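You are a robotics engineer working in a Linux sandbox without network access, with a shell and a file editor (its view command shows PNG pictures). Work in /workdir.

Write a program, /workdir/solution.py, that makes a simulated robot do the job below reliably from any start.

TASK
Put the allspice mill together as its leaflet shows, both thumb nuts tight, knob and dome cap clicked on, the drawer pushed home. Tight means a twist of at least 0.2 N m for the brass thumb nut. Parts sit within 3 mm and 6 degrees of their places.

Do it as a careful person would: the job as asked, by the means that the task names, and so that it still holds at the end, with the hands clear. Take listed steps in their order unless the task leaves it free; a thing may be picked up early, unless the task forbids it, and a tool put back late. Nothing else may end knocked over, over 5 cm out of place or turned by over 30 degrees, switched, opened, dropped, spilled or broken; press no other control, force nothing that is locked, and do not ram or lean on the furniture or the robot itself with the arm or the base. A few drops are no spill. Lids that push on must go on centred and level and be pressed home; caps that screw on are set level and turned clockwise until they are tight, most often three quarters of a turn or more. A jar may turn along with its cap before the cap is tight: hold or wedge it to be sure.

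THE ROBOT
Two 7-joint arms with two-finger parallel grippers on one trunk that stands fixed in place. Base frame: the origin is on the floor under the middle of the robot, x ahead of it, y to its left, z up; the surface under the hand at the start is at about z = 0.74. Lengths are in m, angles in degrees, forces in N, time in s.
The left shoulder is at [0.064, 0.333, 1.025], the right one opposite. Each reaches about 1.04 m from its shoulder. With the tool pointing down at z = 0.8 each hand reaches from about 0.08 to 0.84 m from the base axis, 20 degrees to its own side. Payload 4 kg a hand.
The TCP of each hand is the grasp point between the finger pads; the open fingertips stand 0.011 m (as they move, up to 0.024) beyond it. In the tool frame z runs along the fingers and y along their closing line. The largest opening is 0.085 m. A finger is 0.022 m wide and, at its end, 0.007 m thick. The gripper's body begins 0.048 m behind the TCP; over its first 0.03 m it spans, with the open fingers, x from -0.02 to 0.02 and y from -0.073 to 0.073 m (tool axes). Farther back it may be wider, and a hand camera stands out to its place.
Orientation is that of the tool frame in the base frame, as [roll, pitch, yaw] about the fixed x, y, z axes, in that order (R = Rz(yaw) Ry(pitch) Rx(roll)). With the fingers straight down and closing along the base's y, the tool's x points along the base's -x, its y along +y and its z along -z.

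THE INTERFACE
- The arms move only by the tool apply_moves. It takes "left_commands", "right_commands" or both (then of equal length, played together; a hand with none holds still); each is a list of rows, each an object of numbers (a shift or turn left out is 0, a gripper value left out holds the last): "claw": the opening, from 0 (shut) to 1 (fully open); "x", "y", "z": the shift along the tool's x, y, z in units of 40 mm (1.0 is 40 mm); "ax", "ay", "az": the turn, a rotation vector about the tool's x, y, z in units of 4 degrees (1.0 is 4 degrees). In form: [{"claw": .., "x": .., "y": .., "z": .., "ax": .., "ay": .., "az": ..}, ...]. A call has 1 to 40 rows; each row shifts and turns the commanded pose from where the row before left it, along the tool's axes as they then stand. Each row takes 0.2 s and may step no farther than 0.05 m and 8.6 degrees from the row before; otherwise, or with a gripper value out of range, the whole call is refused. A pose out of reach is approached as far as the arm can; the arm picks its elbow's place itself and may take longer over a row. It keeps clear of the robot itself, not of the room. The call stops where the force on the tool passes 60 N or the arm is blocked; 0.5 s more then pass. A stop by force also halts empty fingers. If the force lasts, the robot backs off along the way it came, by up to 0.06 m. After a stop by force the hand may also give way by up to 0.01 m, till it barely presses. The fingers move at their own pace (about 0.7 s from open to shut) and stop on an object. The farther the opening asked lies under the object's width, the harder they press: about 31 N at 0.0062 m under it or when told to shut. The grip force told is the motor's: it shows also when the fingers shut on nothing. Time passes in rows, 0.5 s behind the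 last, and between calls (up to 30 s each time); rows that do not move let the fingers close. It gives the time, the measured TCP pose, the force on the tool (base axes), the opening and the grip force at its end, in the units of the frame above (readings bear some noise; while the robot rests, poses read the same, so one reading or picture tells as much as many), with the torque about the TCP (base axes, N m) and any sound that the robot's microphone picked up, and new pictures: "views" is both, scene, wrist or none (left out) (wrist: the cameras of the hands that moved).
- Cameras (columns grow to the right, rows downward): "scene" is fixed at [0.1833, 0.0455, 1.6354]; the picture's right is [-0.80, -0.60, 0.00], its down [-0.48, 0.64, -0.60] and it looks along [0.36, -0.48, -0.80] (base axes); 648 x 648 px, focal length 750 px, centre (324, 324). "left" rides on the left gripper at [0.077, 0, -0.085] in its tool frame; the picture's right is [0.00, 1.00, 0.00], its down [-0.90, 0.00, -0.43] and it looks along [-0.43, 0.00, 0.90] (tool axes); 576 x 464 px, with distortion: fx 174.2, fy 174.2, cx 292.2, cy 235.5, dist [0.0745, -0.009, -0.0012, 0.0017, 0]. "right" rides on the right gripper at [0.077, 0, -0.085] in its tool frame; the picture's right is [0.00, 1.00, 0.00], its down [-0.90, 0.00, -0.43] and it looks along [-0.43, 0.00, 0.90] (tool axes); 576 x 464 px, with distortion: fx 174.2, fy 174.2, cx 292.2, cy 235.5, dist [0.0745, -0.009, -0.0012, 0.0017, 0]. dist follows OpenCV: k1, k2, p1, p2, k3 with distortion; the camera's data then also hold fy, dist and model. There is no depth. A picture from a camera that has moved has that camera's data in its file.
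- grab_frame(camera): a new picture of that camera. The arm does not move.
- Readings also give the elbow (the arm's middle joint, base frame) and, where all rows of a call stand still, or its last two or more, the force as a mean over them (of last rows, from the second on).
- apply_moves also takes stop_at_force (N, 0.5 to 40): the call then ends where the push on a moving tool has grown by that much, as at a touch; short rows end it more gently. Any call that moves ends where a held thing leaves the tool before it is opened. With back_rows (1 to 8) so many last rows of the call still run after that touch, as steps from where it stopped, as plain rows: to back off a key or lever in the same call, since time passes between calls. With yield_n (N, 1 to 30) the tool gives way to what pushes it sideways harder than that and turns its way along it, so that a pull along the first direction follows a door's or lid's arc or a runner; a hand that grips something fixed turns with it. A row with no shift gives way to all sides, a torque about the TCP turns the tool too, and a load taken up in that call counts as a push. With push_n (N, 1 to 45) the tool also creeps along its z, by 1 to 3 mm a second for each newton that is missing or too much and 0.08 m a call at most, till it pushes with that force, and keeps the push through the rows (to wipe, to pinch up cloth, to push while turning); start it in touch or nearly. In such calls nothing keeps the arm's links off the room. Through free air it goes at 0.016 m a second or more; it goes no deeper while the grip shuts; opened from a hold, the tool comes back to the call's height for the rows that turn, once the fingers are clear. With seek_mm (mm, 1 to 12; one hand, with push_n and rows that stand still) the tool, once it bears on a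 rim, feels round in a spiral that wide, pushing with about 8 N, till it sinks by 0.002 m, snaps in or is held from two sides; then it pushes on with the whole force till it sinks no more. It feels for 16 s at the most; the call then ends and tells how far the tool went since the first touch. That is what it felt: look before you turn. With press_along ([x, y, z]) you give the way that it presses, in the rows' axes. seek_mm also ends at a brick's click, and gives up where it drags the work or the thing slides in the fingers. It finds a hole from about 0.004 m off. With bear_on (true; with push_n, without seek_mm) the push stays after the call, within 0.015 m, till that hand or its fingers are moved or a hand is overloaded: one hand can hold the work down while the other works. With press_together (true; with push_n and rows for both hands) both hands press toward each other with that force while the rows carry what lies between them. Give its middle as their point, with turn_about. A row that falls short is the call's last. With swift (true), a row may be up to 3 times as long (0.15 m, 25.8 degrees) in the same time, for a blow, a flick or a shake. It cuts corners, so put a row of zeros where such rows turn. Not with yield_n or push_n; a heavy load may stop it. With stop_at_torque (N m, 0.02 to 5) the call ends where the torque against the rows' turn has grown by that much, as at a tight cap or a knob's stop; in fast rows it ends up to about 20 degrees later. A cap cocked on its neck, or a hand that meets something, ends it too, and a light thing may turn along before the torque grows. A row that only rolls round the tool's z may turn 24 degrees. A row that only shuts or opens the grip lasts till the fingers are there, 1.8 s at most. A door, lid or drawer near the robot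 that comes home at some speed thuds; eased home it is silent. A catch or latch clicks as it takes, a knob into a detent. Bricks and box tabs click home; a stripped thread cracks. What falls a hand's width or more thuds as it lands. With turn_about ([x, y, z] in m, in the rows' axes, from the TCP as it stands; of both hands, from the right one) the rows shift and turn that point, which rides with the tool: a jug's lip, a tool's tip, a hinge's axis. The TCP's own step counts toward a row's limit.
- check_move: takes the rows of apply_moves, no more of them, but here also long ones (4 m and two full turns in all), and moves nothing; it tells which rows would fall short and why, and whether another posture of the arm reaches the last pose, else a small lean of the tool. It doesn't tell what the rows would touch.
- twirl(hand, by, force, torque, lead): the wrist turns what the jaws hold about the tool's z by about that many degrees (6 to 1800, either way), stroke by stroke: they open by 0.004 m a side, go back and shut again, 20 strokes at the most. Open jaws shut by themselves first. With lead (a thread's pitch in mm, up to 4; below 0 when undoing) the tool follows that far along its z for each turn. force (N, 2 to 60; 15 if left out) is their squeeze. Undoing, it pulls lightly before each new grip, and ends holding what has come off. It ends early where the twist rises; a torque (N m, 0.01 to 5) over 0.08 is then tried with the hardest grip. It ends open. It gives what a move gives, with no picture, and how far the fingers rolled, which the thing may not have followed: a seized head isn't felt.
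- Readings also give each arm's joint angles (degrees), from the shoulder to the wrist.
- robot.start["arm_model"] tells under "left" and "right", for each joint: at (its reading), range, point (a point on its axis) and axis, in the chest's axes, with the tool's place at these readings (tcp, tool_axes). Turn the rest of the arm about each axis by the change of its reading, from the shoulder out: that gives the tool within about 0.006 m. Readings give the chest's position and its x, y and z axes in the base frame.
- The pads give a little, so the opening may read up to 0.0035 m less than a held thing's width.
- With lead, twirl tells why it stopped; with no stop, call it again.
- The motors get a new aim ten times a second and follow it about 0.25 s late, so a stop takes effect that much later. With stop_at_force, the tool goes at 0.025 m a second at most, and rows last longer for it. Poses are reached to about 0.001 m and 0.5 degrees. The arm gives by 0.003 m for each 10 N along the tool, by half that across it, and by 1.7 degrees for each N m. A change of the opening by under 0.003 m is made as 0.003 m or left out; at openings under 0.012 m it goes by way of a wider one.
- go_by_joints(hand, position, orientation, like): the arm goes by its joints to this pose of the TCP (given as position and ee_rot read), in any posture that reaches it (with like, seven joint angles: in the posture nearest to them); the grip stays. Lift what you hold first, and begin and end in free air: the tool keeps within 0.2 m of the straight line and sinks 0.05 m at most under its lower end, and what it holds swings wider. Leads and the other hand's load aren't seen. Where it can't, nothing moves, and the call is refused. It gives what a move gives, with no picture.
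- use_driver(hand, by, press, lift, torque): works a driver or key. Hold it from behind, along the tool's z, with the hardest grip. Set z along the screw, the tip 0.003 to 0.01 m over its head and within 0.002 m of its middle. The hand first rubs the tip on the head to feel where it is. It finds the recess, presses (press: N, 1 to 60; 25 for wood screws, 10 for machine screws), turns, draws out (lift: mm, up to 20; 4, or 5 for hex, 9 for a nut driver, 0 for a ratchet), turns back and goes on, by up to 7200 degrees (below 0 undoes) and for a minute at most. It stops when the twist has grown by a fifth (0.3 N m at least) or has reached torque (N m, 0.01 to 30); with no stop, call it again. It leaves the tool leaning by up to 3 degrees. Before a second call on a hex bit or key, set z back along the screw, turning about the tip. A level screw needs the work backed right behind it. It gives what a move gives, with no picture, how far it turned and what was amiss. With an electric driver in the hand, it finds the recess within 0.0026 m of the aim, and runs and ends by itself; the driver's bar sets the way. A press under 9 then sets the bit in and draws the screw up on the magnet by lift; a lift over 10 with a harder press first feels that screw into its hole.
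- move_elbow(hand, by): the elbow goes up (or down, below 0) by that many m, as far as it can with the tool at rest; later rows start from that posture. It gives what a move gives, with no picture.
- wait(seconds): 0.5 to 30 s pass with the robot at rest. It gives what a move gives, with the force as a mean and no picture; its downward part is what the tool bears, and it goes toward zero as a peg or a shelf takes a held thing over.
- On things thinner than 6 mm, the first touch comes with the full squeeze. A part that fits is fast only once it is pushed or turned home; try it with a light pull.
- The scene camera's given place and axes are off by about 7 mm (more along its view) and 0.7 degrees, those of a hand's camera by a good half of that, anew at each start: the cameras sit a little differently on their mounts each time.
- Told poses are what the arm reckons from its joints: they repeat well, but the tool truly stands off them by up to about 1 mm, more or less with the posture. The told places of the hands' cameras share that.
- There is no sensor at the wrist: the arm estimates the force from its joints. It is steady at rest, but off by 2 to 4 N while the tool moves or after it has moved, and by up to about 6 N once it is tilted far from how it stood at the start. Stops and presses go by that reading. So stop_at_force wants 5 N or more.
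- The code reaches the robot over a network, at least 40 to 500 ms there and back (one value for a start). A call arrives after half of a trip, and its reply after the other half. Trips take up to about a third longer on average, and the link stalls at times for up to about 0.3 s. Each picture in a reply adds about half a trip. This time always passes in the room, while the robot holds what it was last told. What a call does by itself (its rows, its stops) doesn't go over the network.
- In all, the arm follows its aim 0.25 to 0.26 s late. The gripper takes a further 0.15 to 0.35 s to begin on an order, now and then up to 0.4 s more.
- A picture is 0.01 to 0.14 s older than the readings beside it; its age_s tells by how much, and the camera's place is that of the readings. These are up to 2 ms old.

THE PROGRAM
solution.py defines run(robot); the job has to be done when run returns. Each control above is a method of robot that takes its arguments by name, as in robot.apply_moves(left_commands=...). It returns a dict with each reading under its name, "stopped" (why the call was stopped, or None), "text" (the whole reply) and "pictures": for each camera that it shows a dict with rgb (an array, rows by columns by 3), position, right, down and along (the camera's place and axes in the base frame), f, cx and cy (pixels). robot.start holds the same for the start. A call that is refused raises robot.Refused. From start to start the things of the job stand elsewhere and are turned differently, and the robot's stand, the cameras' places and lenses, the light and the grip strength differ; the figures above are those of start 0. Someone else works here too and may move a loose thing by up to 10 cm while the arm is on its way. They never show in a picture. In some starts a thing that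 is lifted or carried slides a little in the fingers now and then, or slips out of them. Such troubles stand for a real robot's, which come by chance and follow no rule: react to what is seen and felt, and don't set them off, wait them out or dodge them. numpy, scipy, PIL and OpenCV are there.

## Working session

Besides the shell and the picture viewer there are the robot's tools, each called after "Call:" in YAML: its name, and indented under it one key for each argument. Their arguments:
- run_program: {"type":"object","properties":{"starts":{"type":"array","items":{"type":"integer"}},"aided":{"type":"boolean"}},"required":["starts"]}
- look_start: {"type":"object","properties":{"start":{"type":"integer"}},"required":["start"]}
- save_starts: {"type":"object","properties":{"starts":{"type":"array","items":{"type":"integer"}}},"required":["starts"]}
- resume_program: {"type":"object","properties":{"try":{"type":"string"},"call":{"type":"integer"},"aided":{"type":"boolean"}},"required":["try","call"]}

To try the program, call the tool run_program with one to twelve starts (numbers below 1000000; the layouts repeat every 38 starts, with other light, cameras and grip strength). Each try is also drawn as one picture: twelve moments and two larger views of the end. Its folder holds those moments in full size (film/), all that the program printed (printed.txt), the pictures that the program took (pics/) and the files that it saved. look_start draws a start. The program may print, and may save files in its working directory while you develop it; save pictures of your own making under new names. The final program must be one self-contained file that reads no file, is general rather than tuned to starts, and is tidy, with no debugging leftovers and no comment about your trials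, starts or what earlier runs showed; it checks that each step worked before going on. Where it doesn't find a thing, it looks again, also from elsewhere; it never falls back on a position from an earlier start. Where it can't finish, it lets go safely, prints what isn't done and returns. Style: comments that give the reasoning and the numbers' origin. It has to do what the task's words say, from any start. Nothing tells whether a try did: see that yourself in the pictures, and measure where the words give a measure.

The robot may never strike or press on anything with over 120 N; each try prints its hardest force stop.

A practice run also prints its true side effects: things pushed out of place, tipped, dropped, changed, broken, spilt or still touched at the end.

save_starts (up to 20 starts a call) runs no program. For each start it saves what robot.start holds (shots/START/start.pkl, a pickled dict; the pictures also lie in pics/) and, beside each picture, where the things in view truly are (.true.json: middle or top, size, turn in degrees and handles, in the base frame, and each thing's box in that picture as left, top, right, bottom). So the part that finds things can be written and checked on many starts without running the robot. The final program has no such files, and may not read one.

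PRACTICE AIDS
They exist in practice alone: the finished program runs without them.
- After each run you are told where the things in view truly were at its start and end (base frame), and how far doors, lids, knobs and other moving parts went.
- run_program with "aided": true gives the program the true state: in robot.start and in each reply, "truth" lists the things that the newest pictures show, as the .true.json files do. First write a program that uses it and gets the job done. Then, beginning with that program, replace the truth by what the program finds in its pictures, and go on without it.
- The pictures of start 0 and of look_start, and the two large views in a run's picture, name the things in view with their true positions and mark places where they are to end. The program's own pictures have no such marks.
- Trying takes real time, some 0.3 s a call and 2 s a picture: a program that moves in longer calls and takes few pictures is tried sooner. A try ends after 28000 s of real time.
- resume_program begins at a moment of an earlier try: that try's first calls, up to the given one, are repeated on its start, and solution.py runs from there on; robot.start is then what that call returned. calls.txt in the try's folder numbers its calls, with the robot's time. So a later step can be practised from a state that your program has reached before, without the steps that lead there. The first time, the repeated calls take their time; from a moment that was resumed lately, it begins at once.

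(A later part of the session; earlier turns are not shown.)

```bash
        self.travel(moved(behind, 45 * UP), 0, look=False)
        free = self.lower(behind) and self.lower(moved(tool, 6 * inward), 8, inward)
        short = (tool - hand.T)[:3, 3] @ inward
        hand.go(moved(hand.T, -25 * inward))
        self.rise(60)
        if free or abs(short) > 2.5:
            raise Trouble("the drawer isn't home")
        drawer.T = self.box.T @ DRAWER_HOME

    def attempt(self, action, *arguments):
        """Try something a few times, each time with an empty hand, and from the third on after a new survey."""
        for tried in range(5):
            try:
                if self.held:
                    self.put_back()
                if tried >= 2 and action != self.survey:
                    self.survey()
                return action(*arguments)
            except Trouble:
                if tried == 4:
                    raise

    def run(self):
        left = read_pose(self.hand.robot.start, 'left')
        self.hand.robot.apply_moves(left_commands=rows_through(left, between(left, tool_pose((350, 300, 1120), 0))))
        self.attempt(self.survey)
        self.attempt(self.shift_box)
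        self.work()

    def work(self):
        for step in STEPS[len(self.placed):]:
            self.attempt(self.place, step)
            if step.name == 'nut':
                self.attempt(self.screw_down, step)
        self.attempt(self.push_home)
E
python3 - <<'E'
p='src/c_camera.py'; s=open(p).read()
s=s.replace('''    def pixels(self, points):''','''    def in_tool_frame(self):
        """The same picture, for things that are given in the tool's frame."""
        view = copy.copy(self)
        view.tool, view.field = flat(), self.field
        return view

    def pixels(self, points):''')
open(p,'w').write(s)
p='tmp/dbg.py'; s=open(p).read()
a=s.index("@wrapm(Bench,'survey')"); b=s.index("_ti=Trouble")
s=s[:a]+'''def true_hold(j):
    part=j.held; c=[t for t in j.hand.reply.get('truth') or [] if _N.get(t['name'])==part.name]
    if not c: return ''
    T=j.hand.T@j.first_hold; mid=apply(T,(35.5*(part.name=='crank'),0,dict(spindle=58.8,crank=9.4,drawer=20).get(part.name,part.shape.height/2)))
    t=min(c,key=lambda t:norm(np.array(t['centre'])*1000-mid)); d=(np.array(t['centre'])*1000-mid)@j.hand.T[:3,:3]
    return f"TRUE {d.round(1)} tilt {t['tilt']} (thought {lean_of(T):.0f})"+(' SLID' if norm(d)>2.2 or abs(t['tilt']-lean_of(T))>2 else '')
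@wrapm(Bench,'survey')
def _(o,j):
    o(j); P('mount',V6(inv(TOLD_MOUNT)@j.hand.mount),'table %.1f'%j.table,'bias',np.median(j.hand.biases,axis=0),'cpu %.0f'%_time.process_time())
    P(len(j.parts),' '.join(f'{p.name} {p.T[0,3]:.0f},{p.T[1,3]:.0f},{yaw_of(p.T):.0f};' for p in j.parts))
    if j.sweeps==1: dump(j,'bench.pkl')
def dump(j,fn): pickle.dump(dict(parts=[(p.name,p.T) for p in j.parts],clutter=j.clutter,table=j.table,mount=j.hand.mount,start={k:v for k,v in j.hand.robot.start.items() if k!='pictures'}),open(fn,'wb'))
def state(j):
    d={k:v for k,v in j.__dict__.items() if k!='hand'}; ps=lambda p:p and (p.name,p.T,p.home,p.lost)
    d.update(box=ps(j.box),placed=[ps(p) for p in j.placed],loose=[ps(p) for p in j.loose],held=None,n=j.hand.robot.n,mount=j.hand.mount,biases=j.hand.biases[-9:])
    pickle.dump(d,open(f'state{j.hand.robot.n}.pkl','wb')); P('STATE at call',j.hand.robot.n,'placed',len(j.placed))
@wrapm(Job,'attempt')
def _(o,j,*a):
    if j.box: state(j)
    return o(j,*a)
@wrapm(Bench,'spot')
def _(o,j,part,view):
    keep('spot',j,view,name=part.name); T=part.T; r=o(j,part,view)
    m=recognise([view],part.name,part.T,1)[0]
    P('spot',part.name,r,'merit %.2f'%m,'moved',(part.T-T)[:2,3],'%.1f'%yaw_of(inv(T)@part.T),'tool yaw %.0f tilt %.0f'%(j.hand.yaw,j.hand.tilt),'' if r else true_of(j,part))
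    shot(f'spot {part.name} {m:.2f}',view,[(part.shape,part.T,(),False)]); return r
@wrapm(Handling,'fit_hold')
def _(o,j,views):
    view=views[-1]; keep('hold',j,view,name=j.held.name,first=j.first_hold); k,s,g=o(j,views); pads=flat(z=fingertip(j.hand.width)-5)
    f=lambda H:V6(inv(pads)@H@inv(j.first_hold)@pads)[[0,2,4]].round(1)
    P('hold',j.held.name,len(views),'kept',f(k),'slid',f(s),'gain %.2f'%g,'w %.1f'%j.hand.width,'yaw %.0f tilt %.0f'%(j.hand.yaw,j.hand.tilt),true_hold(j))
    hid=[(Shape(*gripper_blocks(j.held.grip.width)),view.tool)]
    shot(f'hold {j.held.name} {g:.2f}',view,[(j.held.shape,view.tool@H,hid,True) for H in ((k,s) if g>0.03 else (k,))]); return k,s,g
@wrapm(Job,'measure_box')
def _(o,j,view):
    B=j.box.T; m=o(j,view); P('box q %.2f'%m,(j.box.T-B)[:2,3],'%.2f'%yaw_of(inv(B)@j.box.T)); return m
@wrapm(Job,'measure_part')
def _(o,j,part,view):
    keep('check',j,view,name=part.name); m=o(j,part,view); P('part',part.name,'q %.2f'%m,V6(inv(j.box.T)@part.T).round(1),true_of(j,part))
    shot(f'part {part.name} {m:.2f}',view,[(part.shape,part.T,j.in_the_way(view,part),False)]); return m
@wrapm(Handling,'sink')
def _(o,j,seat,*a):
    n=j.hand.robot.n; r=o(j,seat,*a); P('sink',j.held.name,r,'calls',j.hand.robot.n-n,'off (box frame)',((j.hand.T@j.hold-seat)[:3,3]@j.box.T[:3,:3]).round(1)); return r
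@wrapm(Job,'box_way')
def _(o,j,hd):
    t=_time.process_time(); w,c=o(j,hd); P('box way',hd,w and ((w[-1]-j.box.T)[:2,3],yaw_of(inv(j.box.T)@w[-1])),[p.name for p in c],'cpu %.1f'%(_time.process_time()-t)); return w,c
'''+s[b:s.index("def resumed")]+'''def resumed(robot,folder,n):
    """A Job in the state that an earlier try had at call n."""
    b=pickle.load(open(f'/workdir/runs/{folder}/bench.pkl','rb')); spy=Spy(robot); spy.start={**b['start'],**robot.start}; spy.n=n
    j=_J[0]=Job(spy); d=pickle.load(open(f'/workdir/runs/{folder}/state{n}.pkl','rb'))
    def mk(t): p=Part(t[0],t[1]); p.home,p.lost=t[2:]; return p
    j.hand.mount,j.hand.biases=d.pop('mount'),d.pop('biases'); d.pop('mill_rims'); j.__dict__.update(d)
    j.box=mk(j.box); j.placed=[mk(t) for t in j.placed]; j.loose=[mk(t) for t in j.loose]; pickle.dump(b,open('bench.pkl','wb'))
    return j
'''
s=s.replace("            if k=='twirl': print('      twirl keys',{a:b for a,b in rep.items() if not a.startswith(('left_','right_','chest','truth','text','pictures'))},file=_LOG)\n","            if k=='twirl': print(rep['clock'],'twirl',rep.get('fingers rolled'),rep.get('strokes'),rep.get('stopped'),rep['right_position'][2],file=_LOG)\n            if 'heard' in t: print(rep['clock'],[l for l in t.split('\\n') if 'heard' in l],file=_LOG)\n")
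open(p,'w').write(s)
E
cat > tmp/bp.py <<'E'
import sys; sys.path.insert(0,'/workdir/tools')
from viz import *
import time,glob
lay=pickle.load(open('tmp/layouts.pkl','rb'))
def synth(s):
    pts=[]
    for t in lay[s]:
        if t['name'] in NAMES or t['centre'][1]>0.1: continue
        sx,sy,sz=np.array(t['size'])*1000; T=flat(t['centre'][0]*1000,t['centre'][1]*1000,t['foot_top_z'][0]*1000,t['yaw'])
        g=grid((sx/2,7),(sy/2,7))
        if 'leaflet' in t['name']: z=np.minimum((g[:,1]+sy/2)*1.9,sz)
        else: z=sz+0*g[:,0]
        pts.append(apply(T,np.c_[g,z]))
    return np.vstack(pts)
real={int(f.split('start')[1].split('/')[0])%38:f for f in sorted(glob.glob('runs/01[78]*/bench.pkl')) if not f.startswith('runs/017')}
for s in range(38):
    class R: start=pickle.load(open(f'shots/{s}/start.pkl','rb'))
    j=Job(R); ps=[]
    for t in lay[s]:
        if t['name'] in NAMES:
            n,T=tpose(t)
            if sum(p.name==n for p in ps)<1+(n=='nut') and all(apart(p.T,T)>10 for p in ps): ps.append(Part(n,T))
    j.box=[p for p in ps if p.name=='box'][0]; j.loose=[p for p in ps if p is not j.box]
    j.clutter=pickle.load(open(real[s],'rb'))['clutter'] if s in real else synth(s)
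    t=time.time(); msg=''
    if not j.workable(j.box.T):
        handle=0
        if j.hand.spare(tool_pose(apply(j.box.T,(0,0,90+HOVER)),0))<0: handle=min(around(POST),key=lambda x:norm(apply(j.box.T,(x,0,0))-j.hand.shoulder))
        w,c=j.box_way(handle); msg=f"MOVE {handle} {w and ((w[-1]-j.box.T)[:2,3].round(),round(yaw_of(inv(j.box.T)@w[-1])))} {[p.name for p in c]} {time.time()-t:.1f}s"
        if w: j.box.T=w[-1]
    j.placed=[Part(st.name,j.seats(st)[0]) for st in STEPS[:-1]]; d=[p for p in j.loose if p.name=='drawer'][0]; j.loose=[d]
    st=STEPS[-1]; pts=j.obstacles(d); G=j.choose_grip(d,j.seats(st),lambda T:j.seat_cost(st,T,pts)); T=j.seats(st)[0]@G
    print(s,f'{j.box.T[0,3]:.0f},{j.box.T[1,3]:.0f},{yaw_of(j.box.T):.0f}','drawer grip',np.round(tool_angles(G)),'pick %.1f place %.1f'%(j.hand.strain(d.T@G,HOVER)+crowding(d.T@G,74,pts),j.seat_cost(st,T,pts)),'twist %.0f'%(j.hand.yaw_at(T)-j.hand.middle_yaw(T)),msg)
E
export OMP_NUM_THREADS=1 OPENBLAS_NUM_THREADS=1; python3 tools/build.py tmp/dbg.py; python3 tmp/bp.py
```

```text
0 655,-371,-92 drawer grip [-90. -20.] pick 0.0 place 0.1 twist 2 
1 701,-356,-96 drawer grip [-90. -20.] pick 0.0 place 0.1 twist -5 
2 652,-369,-82 drawer grip [-90. -20.] pick 0.0 place 0.1 twist 13 
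3 567,-407,116 drawer grip [90.  0.] pick 11.0 place 0.3 twist 29 
4 684,-473,-91 drawer grip [-90. -20.] pick 0.0 place 0.1 twist 14 MOVE 0 (array([-30., -80.]), 0) ['bush', 'crank', 'nut'] 5.0s
5 696,-347,-91 drawer grip [-90. -20.] pick 0.0 place 0.1 twist 0 
6 656,-327,-87 drawer grip [-90. -20.] pick 0.2 place 0.1 twist 3 MOVE 0 (array([  0., -30.]), 0) ['bush'] 0.6s
7 660,-439,-85 drawer grip [-90. -20.] pick 0.9 place 0.1 twist 17 
8 566,-424,82 drawer grip [90.  0.] pick 0.0 place 0.4 twist 2 MOVE 0 (array([-90.,  20.]), 0) ['nut'] 1.4s
9 685,-375,-89 drawer grip [-90. -20.] pick 3.5 place 0.1 twist 5 MOVE 0 (array([  0., -90.]), 0) ['nut'] 1.8s
10 689,-375,-84 drawer grip [-90. -20.] pick 8.2 place 0.1 twist 11 MOVE 0 (array([ 50., -20.]), 0) [] 0.2s
11 572,-397,-84 drawer grip [-90. -20.] pick 5.0 place 1.0 twist 15 MOVE 0 (array([ 60., -30.]), 0) [] 2.3s
12 651,-384,-98 drawer grip [-90. -20.] pick 0.0 place 0.1 twist -4 
13 648,-356,-90 drawer grip [-90.   0.] pick 0.0 place 22.6 twist 2 
14 651,-520,-91 drawer grip [90.  0.] pick 0.0 place 6.5 twist -161 
15 659,-362,-88 drawer grip [-90. -20.] pick 0.0 place 0.1 twist 5 
16 623,-363,-84 drawer grip [-90. -20.] pick 0.0 place 0.1 twist 10 
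17 475,-560,-72 drawer grip [-90. -20.] pick 0.0 place 0.1 twist 55 
18 584,-444,122 drawer grip [90.  0.] pick 0.0 place 0.3 twist 38 MOVE 0 (array([-40., -30.]), 0) [] 0.1s
19 633,-307,-166 drawer grip [90.  0.] pick 0.0 place 0.3 twist 93 
20 625,-391,-84 drawer grip [-90. -20.] pick 0.0 place 0.1 twist 14 
21 501,-355,-9 drawer grip [90.  0.] pick 0.0 place 0.3 twist -85 
22 609,-286,93 drawer grip [90.  0.] pick 4.0 place 1.0 twist -2 MOVE 0 (array([-100.,   30.]), 0) ['drawer'] 5.0s
23 643,-360,-95 drawer grip [-90. -20.] pick 0.9 place 0.1 twist -3 
24 436,-238,38 drawer grip [90.  0.] pick 0.0 place 0.3 twist -56 
25 651,-384,-3 drawer grip [90. 10.] pick 21.4 place 0.3 twist -80 MOVE 0 (array([-60.,  70.]), 0) ['drawer'] 1.8s
26 647,-385,-87 drawer grip [-90. -20.] pick 0.2 place 0.1 twist 9 
27 700,-409,-100 drawer grip [-90. -20.] pick 0.0 place 0.1 twist -4 
28 657,-347,-98 drawer grip [-90. -20.] pick 0.0 place 0.1 twist -8 
29 682,-431,-104 drawer grip [-90. -20.] pick 0.0 place 0.1 twist -6 
30 603,-453,159 drawer grip [-90. -20.] pick 0.0 place 0.1 twist -107 MOVE 0 (array([-20., -30.]), 0) [] 0.1s
31 532,-696,1 drawer grip [90.  0.] pick 14.5 place 0.7 twist -45 MOVE -52 (array([-217.,   -6.]), -18) [] 2.7s
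32 713,-359,-87 drawer grip [-90. -20.] pick 0.2 place 0.1 twist 6 MOVE 0 (array([-40.,   0.]), 0) [] 0.1s
33 446,-431,105 drawer grip [90.  0.] pick 0.0 place 0.3 twist 24 
34 652,-360,-90 drawer grip [-90. -20.] pick 0.0 place 0.1 twist 3 
35 602,-319,-95 drawer grip [-90. -20.] pick 6.7 place 0.3 twist -8 
36 661,-460,-89 drawer grip [-90. -20.] pick 0.0 place 0.1 twist 15 
37 705,-336,-95 drawer grip [-90. -20.] pick 4.9 place 0.1 twist -6 
```

```bash
cd /workdir && ls src tmp tools runs && wc -l src/*.py
```

```text
runs:
002_start1
004_start33
005_start17
006_start15
007_start15
008_start0
008_start1
008_start10
008_start11
008_start2
008_start3
008_start4
008_start5
008_start6
008_start7
008_start8
008_start9
009_start12
009_start13
009_start14
009_start15
009_start16
009_start17
009_start18
009_start19
009_start20
009_start21
009_start22
009_start23
010_start24
010_start25
010_start26
010_start27
010_start28
010_start29
010_start30
010_start31
010_start32
010_start33
010_start34
010_start35
011_start36
011_start37
012_start22
012_start24
012_start26
012_start35
012_start36
012_start8
013_start8
014_start0
014_start2
014_start26
015_start0
015_start2
015_start26
016_start2
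017_start0
017_start18
017_start2
017_start26
017_start31
017_start8
018_start39
018_start41
018_start42
018_start43
018_start44
018_start45
018_start47
018_start48
018_start49
018_start50
018_start51
018_start52
019_start0

src:
a_geometry.py
b_parts.py
c_camera.py
d_fit.py
e_search.py
f_hand.py
g_recognise.py
h_grips.py
i_bench.py
j_handling.py
k_job.py

tmp:
a.png
b.png
ba.pkl
ba0.txt
ba1.txt
ba_0.pkl
ba_1.pkl
bp.py
d1.py
d2.pkl
d2.py
d3.py
d4.py
d5.py
dbg.py
dims.pkl
dims_old.pkl
g1.py
g2.py
g3.py
g4.py
g5.py
h1.py
h2.py
h3.py
layouts.pkl
lug.py
m.png
m1.png
m2.png
mock.py
o1.py
o2.py
src_ctx4_old
st1.py
x1.py
x2.py
x3.py
x4.py

tools:
b_parts_learn.py
ba0.py
ba1.py
base.py
build.py
cam.py
collect.py
data.py
lay.py
learn.py
lg.sh
meas.py
mill_learn.py
mont.py
viz.py
zm.py
  180 src/a_geometry.py
   41 src/b_parts.py
  148 src/c_camera.py
  128 src/d_fit.py
  107 src/e_search.py
  130 src/f_hand.py
  126 src/g_recognise.py
   58 src/h_grips.py
  179 src/i_bench.py
  140 src/j_handling.py
  308 src/k_job.py
 1545 total
```

```bash
cd /workdir && cat src/a_geometry.py src/b_parts.py src/c_camera.py
```

```text
import collections
import copy
import functools
import itertools

import cv2
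import numpy as np
from scipy import ndimage
from scipy.spatial.transform import Rotation

cv2.setNumThreads(1)

# ---------------------------------------------------------------------------
# Poses: 4 x 4 matrices, in millimetres and degrees
# ---------------------------------------------------------------------------

UP = np.array([0.0, 0.0, 1.0])


def pose(place=(0, 0, 0), turn=(0, 0, 0)):
    """A pose from a place and a rotation vector."""
    T = np.eye(4)
    T[:3, :3] = cv2.Rodrigues(np.radians(np.asarray(turn, float)))[0]
    T[:3, 3] = place
    return T


def flat(x=0.0, y=0.0, z=0.0, yaw=0.0):
    """The pose of something that stands upright."""
    return pose((x, y, z), (0, 0, yaw))


def inv(T):
    return np.linalg.inv(T)


def apply(T, points):
    return np.asarray(points, float) @ T[:3, :3].T + T[:3, 3]


def moved(T, shift):
    return pose(shift) @ T


def turn_of(T):
    return np.degrees(Rotation.from_matrix(T[:3, :3]).as_rotvec())


def yaw_of(T):
    return np.degrees(np.arctan2(T[1, 0], T[0, 0]))


def lean_of(T):
    return np.degrees(np.arccos(np.clip(T[2, 2], -1, 1)))


def wrap(angle, period=360):
    return (angle + period / 2) % period - period / 2


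def norm(v):
    return np.linalg.norm(v, axis=-1)


def apart(A, B):
    """How far two poses lie from each other, seen from above."""
    return norm(A[:2, 3] - B[:2, 3])


# ---------------------------------------------------------------------------
# Solids: they tell how far a point is from them, and where a camera sees edges
# ---------------------------------------------------------------------------

def line(a, b, step):
    """Points along a straight edge and its direction; the rounded ends are left out."""
    a, b = np.array(a, float), np.array(b, float)
    length = norm(b - a)
    share = (np.arange(n := max(int(length / step), 1)) + 1) / (n + 1)
    return np.hstack([a + share[:, None] * (b - a), np.tile((b - a) / length, (n, 1))])


class Block:
    def __init__(self, x, y, z):
        self.spans = x, y, z
        self.middle = np.mean(self.spans, axis=1)
        self.half = np.abs(np.diff(self.spans)[:, 0]) / 2

    def distance(self, points):
        out = np.abs(points - self.middle) - self.half
        return np.maximum(np.maximum(out[..., 0], out[..., 1]), out[..., 2])

    def corners(self):
        return np.array(list(itertools.product(*self.spans)), float)

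    def edges(self, eye, step):
        return np.vstack([line(a, b, step) for a, b in itertools.combinations(self.corners(), 2) if np.sum(a != b) == 1])


class Lathe:
    """A turned shape, given by (radius, height) pairs from the foot up; `at` is its pose in the part."""

    def __init__(self, *profile, at=flat()):
        self.r, self.z = np.array(profile, float).T
        self.at, self.back = at, inv(at)

    def distance(self, points):
        x, y, z = np.moveaxis(apply(self.back, points), -1, 0)
        return np.maximum(np.hypot(x, y) - np.interp(z, self.z, self.r), np.maximum(self.z[0] - z, z - self.z[-1]))

    def corners(self):
        a = np.radians(np.arange(0, 360, 30))
        return apply(self.at, np.vstack([np.c_[r * np.cos(a), r * np.sin(a), z + 0 * a] for r, z in zip(self.r, self.z)]))

    def edges(self, eye, step):
        ex, ey, ez = apply(self.back, eye)
        off, bearing = max(np.hypot(ex, ey), 1e-3), np.arctan2(ey, ex)
        sides = np.c_[np.diff(self.z), -np.diff(self.r)]
        normals = np.vstack([(0, -1), sides / norm(sides)[:, None], (0, 1)])
        found = []
        for i, (r, z) in enumerate(zip(self.r, self.z)):
            # A rim shows if it is sharp, or where the surface turns away from the eye.
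            a = np.linspace(0, 2 * np.pi, max(int(2 * np.pi * r / step), 4), endpoint=False)
            c, s = np.cos(bearing + a), np.sin(bearing + a)
            below, above = (nr * (off * np.cos(a) - r) + nz * (ez - z) > 0 for nr, nz in normals[i:i + 2])
            shows = (below != above) | (normals[i] @ normals[i + 1] < 0.6)
            found.append(np.c_[r * c, r * s, z + 0 * a, -s, c, 0 * a][shows])
            # The flank above it shows along the two lines that the eye grazes.
            nr, nz = normals[i + 1]
            if nr > 0 and abs(graze := (nr * r - nz * (ez - z)) / (nr * off)) < 1:
                for b in (bearing - np.arccos(graze), bearing + np.arccos(graze)):
                    ends = [(self.r[j] * np.cos(b), self.r[j] * np.sin(b), self.z[j]) for j in (i, i + 1)]
                    found.append(line(*ends, step))
        e = np.vstack(found)
        return np.hstack([apply(self.at, e[:, :3]), e[:, 3:] @ self.at[:3, :3].T])


def cylinder(r, z0, z1, x=0, y=0):
    return Lathe((r, z0), (r, z1), at=flat(x, y))


class Shape:
    """Solids with holes taken out of them."""

    def __init__(self, *solids, holes=()):
        self.solids, self.holes = solids, holes
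        self.points = np.vstack([s.corners() for s in solids])
        self.height = self.points[:, 2].max()
        self.radius = norm(self.points[:, :2]).max()

    def distance(self, points):
        d = np.min([s.distance(points) for s in self.solids], axis=0)
        for hole in self.holes:
            d = np.maximum(d, -hole.distance(points))
        return d

    def on_surface(self, points):
        """Which points are neither buried nor in thin air."""
        inside = self.distance(points[:, None] + Block(*[(-0.3, 0.3)] * 3).corners()) < 0
        return inside.any(axis=1) & ~inside.all(axis=1)

    def hides(self, points, eye):
        """Which of the points lie behind this shape, found by walking their lines of sight."""
        way = (eye - points) / norm(eye - points)[:, None]
        size = np.hypot(self.radius, self.height)
        walked = np.maximum(-np.sum(points * way, axis=1) - size, 0.6)
        hidden = np.zeros(len(points), bool)
        going = np.flatnonzero(norm(np.cross(points, way)) < size)
        while len(going):
            at = points[going] + walked[going, None] * way[going]
            d = self.distance(at)
            hidden[going] = d < -0.1
            walked[going] += np.maximum(d, 0.6 + walked[going] / 20)
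            going = going[(d >= -0.1) & (np.sum(at * way[going], axis=1) < size)]
        return hidden

    def edges(self, eye, step):
        """Points on the edges that show from the eye, each with the edge's direction."""
        e = np.vstack([s.edges(eye, step) for s in (*self.solids, *self.holes)])
        e = e[self.on_surface(e[:, :3])]
        return e[~self.hides(e[:, :3], eye)]


# ---------------------------------------------------------------------------
# The mill's parts, as measured in the hand camera's pictures. z = 0 is a part's foot.
# ---------------------------------------------------------------------------

def around(half):
    return -half, half


POST = 52  # the two posts stand this far from the middle, along the box's x; the drawer side is its -y
PIN = 72  # from the crank's square hole to the pin for the knob, along the crank's x

SHAPES = dict(
    box=Shape(Block(around(69.5), around(69.5), (0, 10)),
              Block(around(59.5), around(57.7), (10, 53.7)),
              Block(around(65.9), around(62.9), (53.7, 67.5)),
              cylinder(24.2, 67.5, 74.4),
              *[cylinder(5.7, 67.5, 113.9, x) for x in around(POST)],
              *[cylinder(2.8, 113.9, 132.2, x) for x in around(POST)],
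              holes=[cylinder(21, 67.5, 76), Block(around(30), around(3.2), (67.5, 76)),
                     *[cylinder(2.8, 56, 67.5, 0, y) for y in (-10.2, 0, 10.2)],
                     Block(around(26.9), (-57.7, 30), (10, 53))]),
    burr=Shape(cylinder(19.7, 0, 20), Block(around(24), around(3), (0, 6.2)), holes=[Lathe((14, 0), (16.6, 20))]),
    spindle=Shape(cylinder(2.5, 0, 11), Lathe((12.4, 11), (5.6, 33)), cylinder(3.9, 33, 92),
                  Block(around(2.9), around(2.9), (92, 106)), cylinder(2.55, 106, 118)),
    hopper=Shape(cylinder(28.1, 0, 46.1), holes=[cylinder(26, 0, 46.1)]),
    bridge=Shape(Block(around(65.9), around(12), (0, 7.7)),
                 holes=[cylinder(6.5, 0, 7.7), *[cylinder(3.5, 0, 7.7, x) for x in around(POST)]]),
    nut=Shape(cylinder(8, 0, 4.5), cylinder(12.9, 4.5, 13.8), holes=[cylinder(3.2, 0, 13.8)]),
    bush=Shape(cylinder(5.8, 0, 7.6), cylinder(9.3, 7.6, 19.4), holes=[cylinder(4.35, 0, 19.4)]),
    ring=Shape(cylinder(16.9, 0.5, 13.6), holes=[cylinder(4.4, 0, 13.6)]),
    crank=Shape(Block(around(9.75), around(9.75), (0, 13.6)), Block((9.75, 73.5), around(7.5), (0, 4.5)),
                cylinder(7.5, 0, 4.5, 73.5), cylinder(2.45, 4.5, 19, PIN),
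                holes=[Block(around(3.25), around(3.25), (0, 13.6))]),
    cap=Shape(Lathe((8.6, 0), (8.7, 12), (6.7, 16.7), (0.5, 17.8))),
    knob=Shape(Lathe((8.4, 0), (11.3, 5.7), (12, 11.7), (12.4, 17.7), (11.9, 22.7), (10.4, 26.2), (0.5, 27.8))),
    drawer=Shape(Block(around(25.8), (-27, 54), (0, 39)), Block(around(28.7), (-33.5, -27), (0, 39.5)),
                 Lathe((4.7, 0), (8.1, 7), (9, 11), (8.9, 15), (5.1, 18), (0.5, 18.8), at=pose((0, -33.5, 22), (90, 0, 0))),
                 holes=[Block(around(23), (-27, 51.2), (3.6, 39))]),
)


# ---------------------------------------------------------------------------
# The gripper and its camera
# ---------------------------------------------------------------------------

OPEN = 85.0
# Where the camera is told to sit on the tool (columns: the picture's right, down, along).
TOLD_MOUNT = pose((76.9, 0, -84.2), (0, -25.48, 0)) @ flat(yaw=90)


def fingertip(width):
    """How far the fingertips stand beyond the TCP: the fingers swing on 57 mm links."""
    return np.sqrt(57 ** 2 - (width / 2 - 5.6) ** 2) - 32.5


def gripper_blocks(width):
    """Pads, finger backs, links and body in the tool frame, at this opening."""
    y, z = width / 2, fingertip(width)
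    blocks = [Block(around(20), around(max(y + 31, 61)), (-95, -48))]
    for s in (-1, 1):
        blocks += [Block(around(11), (s * y, s * (y + 7)), (z - 38, z)),
                   Block(around(12), (s * (y + 5), s * (y + 14)), (z - 38, z - 11)),
                   Block(around(14), (s * (y + 5), s * (y + 22)), (z - 45, z - 26)),
                   Block(around(20), (s * (y + 1), s * (y + 31)), (-48, z - 38))]
    return blocks


class View:
    """One picture of the hand camera, with the tool's pose and the camera's place on the tool."""

    def __init__(self, picture, width, mount=TOLD_MOUNT):
        told = np.eye(4)
        axes = np.array([picture['right'], picture['down'], picture['along']]).T
        told[:3, :3] = Rotation.from_matrix(axes).as_matrix()
        told[:3, 3] = np.asarray(picture['position']) * 1000
        self.tool = told @ inv(TOLD_MOUNT)
        self.mount, self.width = mount, width
        self.rgb = np.asarray(picture['rgb'])
        self.focal = np.array([picture['f'], picture.get('fy', picture['f'])])
        self.centre = np.array([picture['cx'], picture['cy']])
        self.dist = np.asarray(picture.get('dist', np.zeros(5)), float)

    @property
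    def camera(self):
        return self.tool @ self.mount

    def in_tool_frame(self):
        """The same picture, for things that are given in the tool's frame."""
        view = copy.copy(self)
        view.tool, view.field = flat(), self.field
        return view

    def pixels(self, points):
        """Where points that are given in the camera's frame show in the picture."""
        x, y = np.moveaxis(points[..., :2] / np.maximum(points[..., 2:], 1), -1, 0)
        k1, k2, p1, p2, _ = self.dist
        r2 = np.minimum(x * x + y * y, 6)  # 6 lies beyond the picture's corners
        gain = 1 + k1 * r2 + k2 * r2 * r2
        return np.stack([x * gain + 2 * p1 * x * y + p2 * (r2 + 2 * x * x),
                         y * gain + p1 * (r2 + 2 * y * y) + 2 * p2 * x * y], -1) * self.focal + self.centre

    def project(self, points):
        return self.pixels(apply(inv(self.camera), points))

    def field(self):
        return edge_field(self.rgb)

    def free(self):
        """1 where the picture shows the room, 0 on the gripper and along the border."""
        mask = np.zeros(self.rgb.shape[:2], np.uint8)
        mask[4:-4, 4:-4] = 1
        for block in gripper_blocks(self.width):
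            hull = cv2.convexHull(self.pixels(apply(inv(self.mount), block.corners())).astype(np.int32))
            cv2.fillConvexPoly(mask, hull, 0)
        return cv2.erode(mask, np.ones((5, 5), np.uint8))


def sample(image, uv, how=cv2.INTER_LINEAR):
    """The image's values at a table of pixel places."""
    return cv2.remap(image, uv.astype(np.float32), None, how)


# Brightness and two colour differences. Hue counts more than in plain RGB, as steel is about as bright as the wood.
CHANNELS = np.array([[1 / 3, 1 / 3, 1 / 3], [1, 0, -1], [0.5, -1, 0.5]])


def edge_field(rgb):
    """Per pixel a complex number: its angle is twice the edge normal's, its size goes to 1 at clear edges.

    Contrast is taken as a ratio, so shade and sun count alike; wood grain stays well under the 0.05 a pixel
    at which the size is one half."""
    level = cv2.transform(np.log(rgb.astype(np.float32) + 25), CHANNELS)
    gx, gy = (cv2.Scharr(level, cv2.CV_32F, dx, 1 - dx, scale=1 / 32) for dx in (1, 0))
    xx, yy, xy = (cv2.transform(p, np.ones((1, 3))) for p in (gx * gx, gy * gy, gx * gy))
    return np.dstack([xx - yy, 2 * xy]) / (xx + yy + 0.05 ** 2)[..., None]


# ---------------------------------------------------------------------------
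# Fitting shapes to the edges in pictures
# ---------------------------------------------------------------------------

class Outline:
    """The edges that a shape at about a known pose shows in one view."""

    def __init__(self, view, shape, T, hidden_by=(), held=False):
        self.view = view
        eye = view.camera[:3, 3]
        self.scale = (inv(view.camera) @ T)[2, 3] / view.focal[0]  # mm a pixel
        e = shape.edges(apply(inv(T), eye), max(1.5 * self.scale, 0.8))
        points = apply(T, e[:, :3])
        shows = np.ones(len(e), bool)
        for other, where in hidden_by:
            shows &= ~other.hides(apply(inv(where), points), apply(inv(where), eye))
        free = np.ones(view.rgb.shape[:2], np.uint8) if held else view.free
        if len(e):
            shows &= sample(free, view.project(points)[None], cv2.INTER_NEAREST)[0] > 0
        self.points, self.along = e[shows, :3], e[shows, 3:]
        self.share = shows.mean() if len(e) else 0.0

    def draw(self, T, mount=None):
        """The points' pixels with the shape at T, and pixels a little farther along each edge."""
        seen = inv(self.view.camera if mount is None else self.view.tool @ mount) @ T
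        return [self.view.pixels(apply(seen, self.points + along * self.along)) for along in (0, 0.1)]

    def score(self, T, shifts=np.zeros((1, 3))):
        """How well the picture's edges agree with the shape at T, for each of these shifts."""
        uv, farther = self.draw(T)
        normals = (farther - uv)[:, ::-1] * (1, -1) / np.maximum(norm(farther - uv), 1e-9)[:, None]
        some = slice(None, None, 1 + len(uv) // 150)
        points = apply(inv(self.view.camera) @ T, self.points[some])
        return agreement(self.view.field, self.view.pixels(points + (shifts @ self.view.camera[:3, :3])[:, None]), normals[some])


def nearest_edges(rgb, uv, normals, reach):
    """How far along each normal the best edge lies (pixels), and how clear it is (0 to 1)."""
    steps = np.arange(-reach - 0.75, reach + 0.8, 0.25)
    profile = sample(rgb.astype(np.float32), uv[:, None] + steps[:, None] * normals[:, None], cv2.INTER_CUBIC)
    slope = norm((profile[:, 4:] - profile[:, :-4]) @ CHANNELS.T)
    left, middle, right, steps = slope[:, :-2], slope[:, 1:-1], slope[:, 2:], steps[3:-3]
    peaks = np.where((middle > left) & (middle >= right), middle, 0)
    best = np.argmax(peaks / (1 + (2 * steps / reach) ** 2), axis=1)
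    left, middle, right, peak = (a[np.arange(len(uv)), best] for a in (left, middle, right, peaks))
    between = (right - left) / np.maximum(2 * (2 * middle - left - right), 1e-6)
    contrast = peak / (profile[np.arange(len(uv)), best + 3].mean(axis=1) + 25)
    return steps[best] + 0.25 * np.clip(between, -1, 1), contrast ** 2 / (contrast ** 2 + 0.06 ** 2)
```

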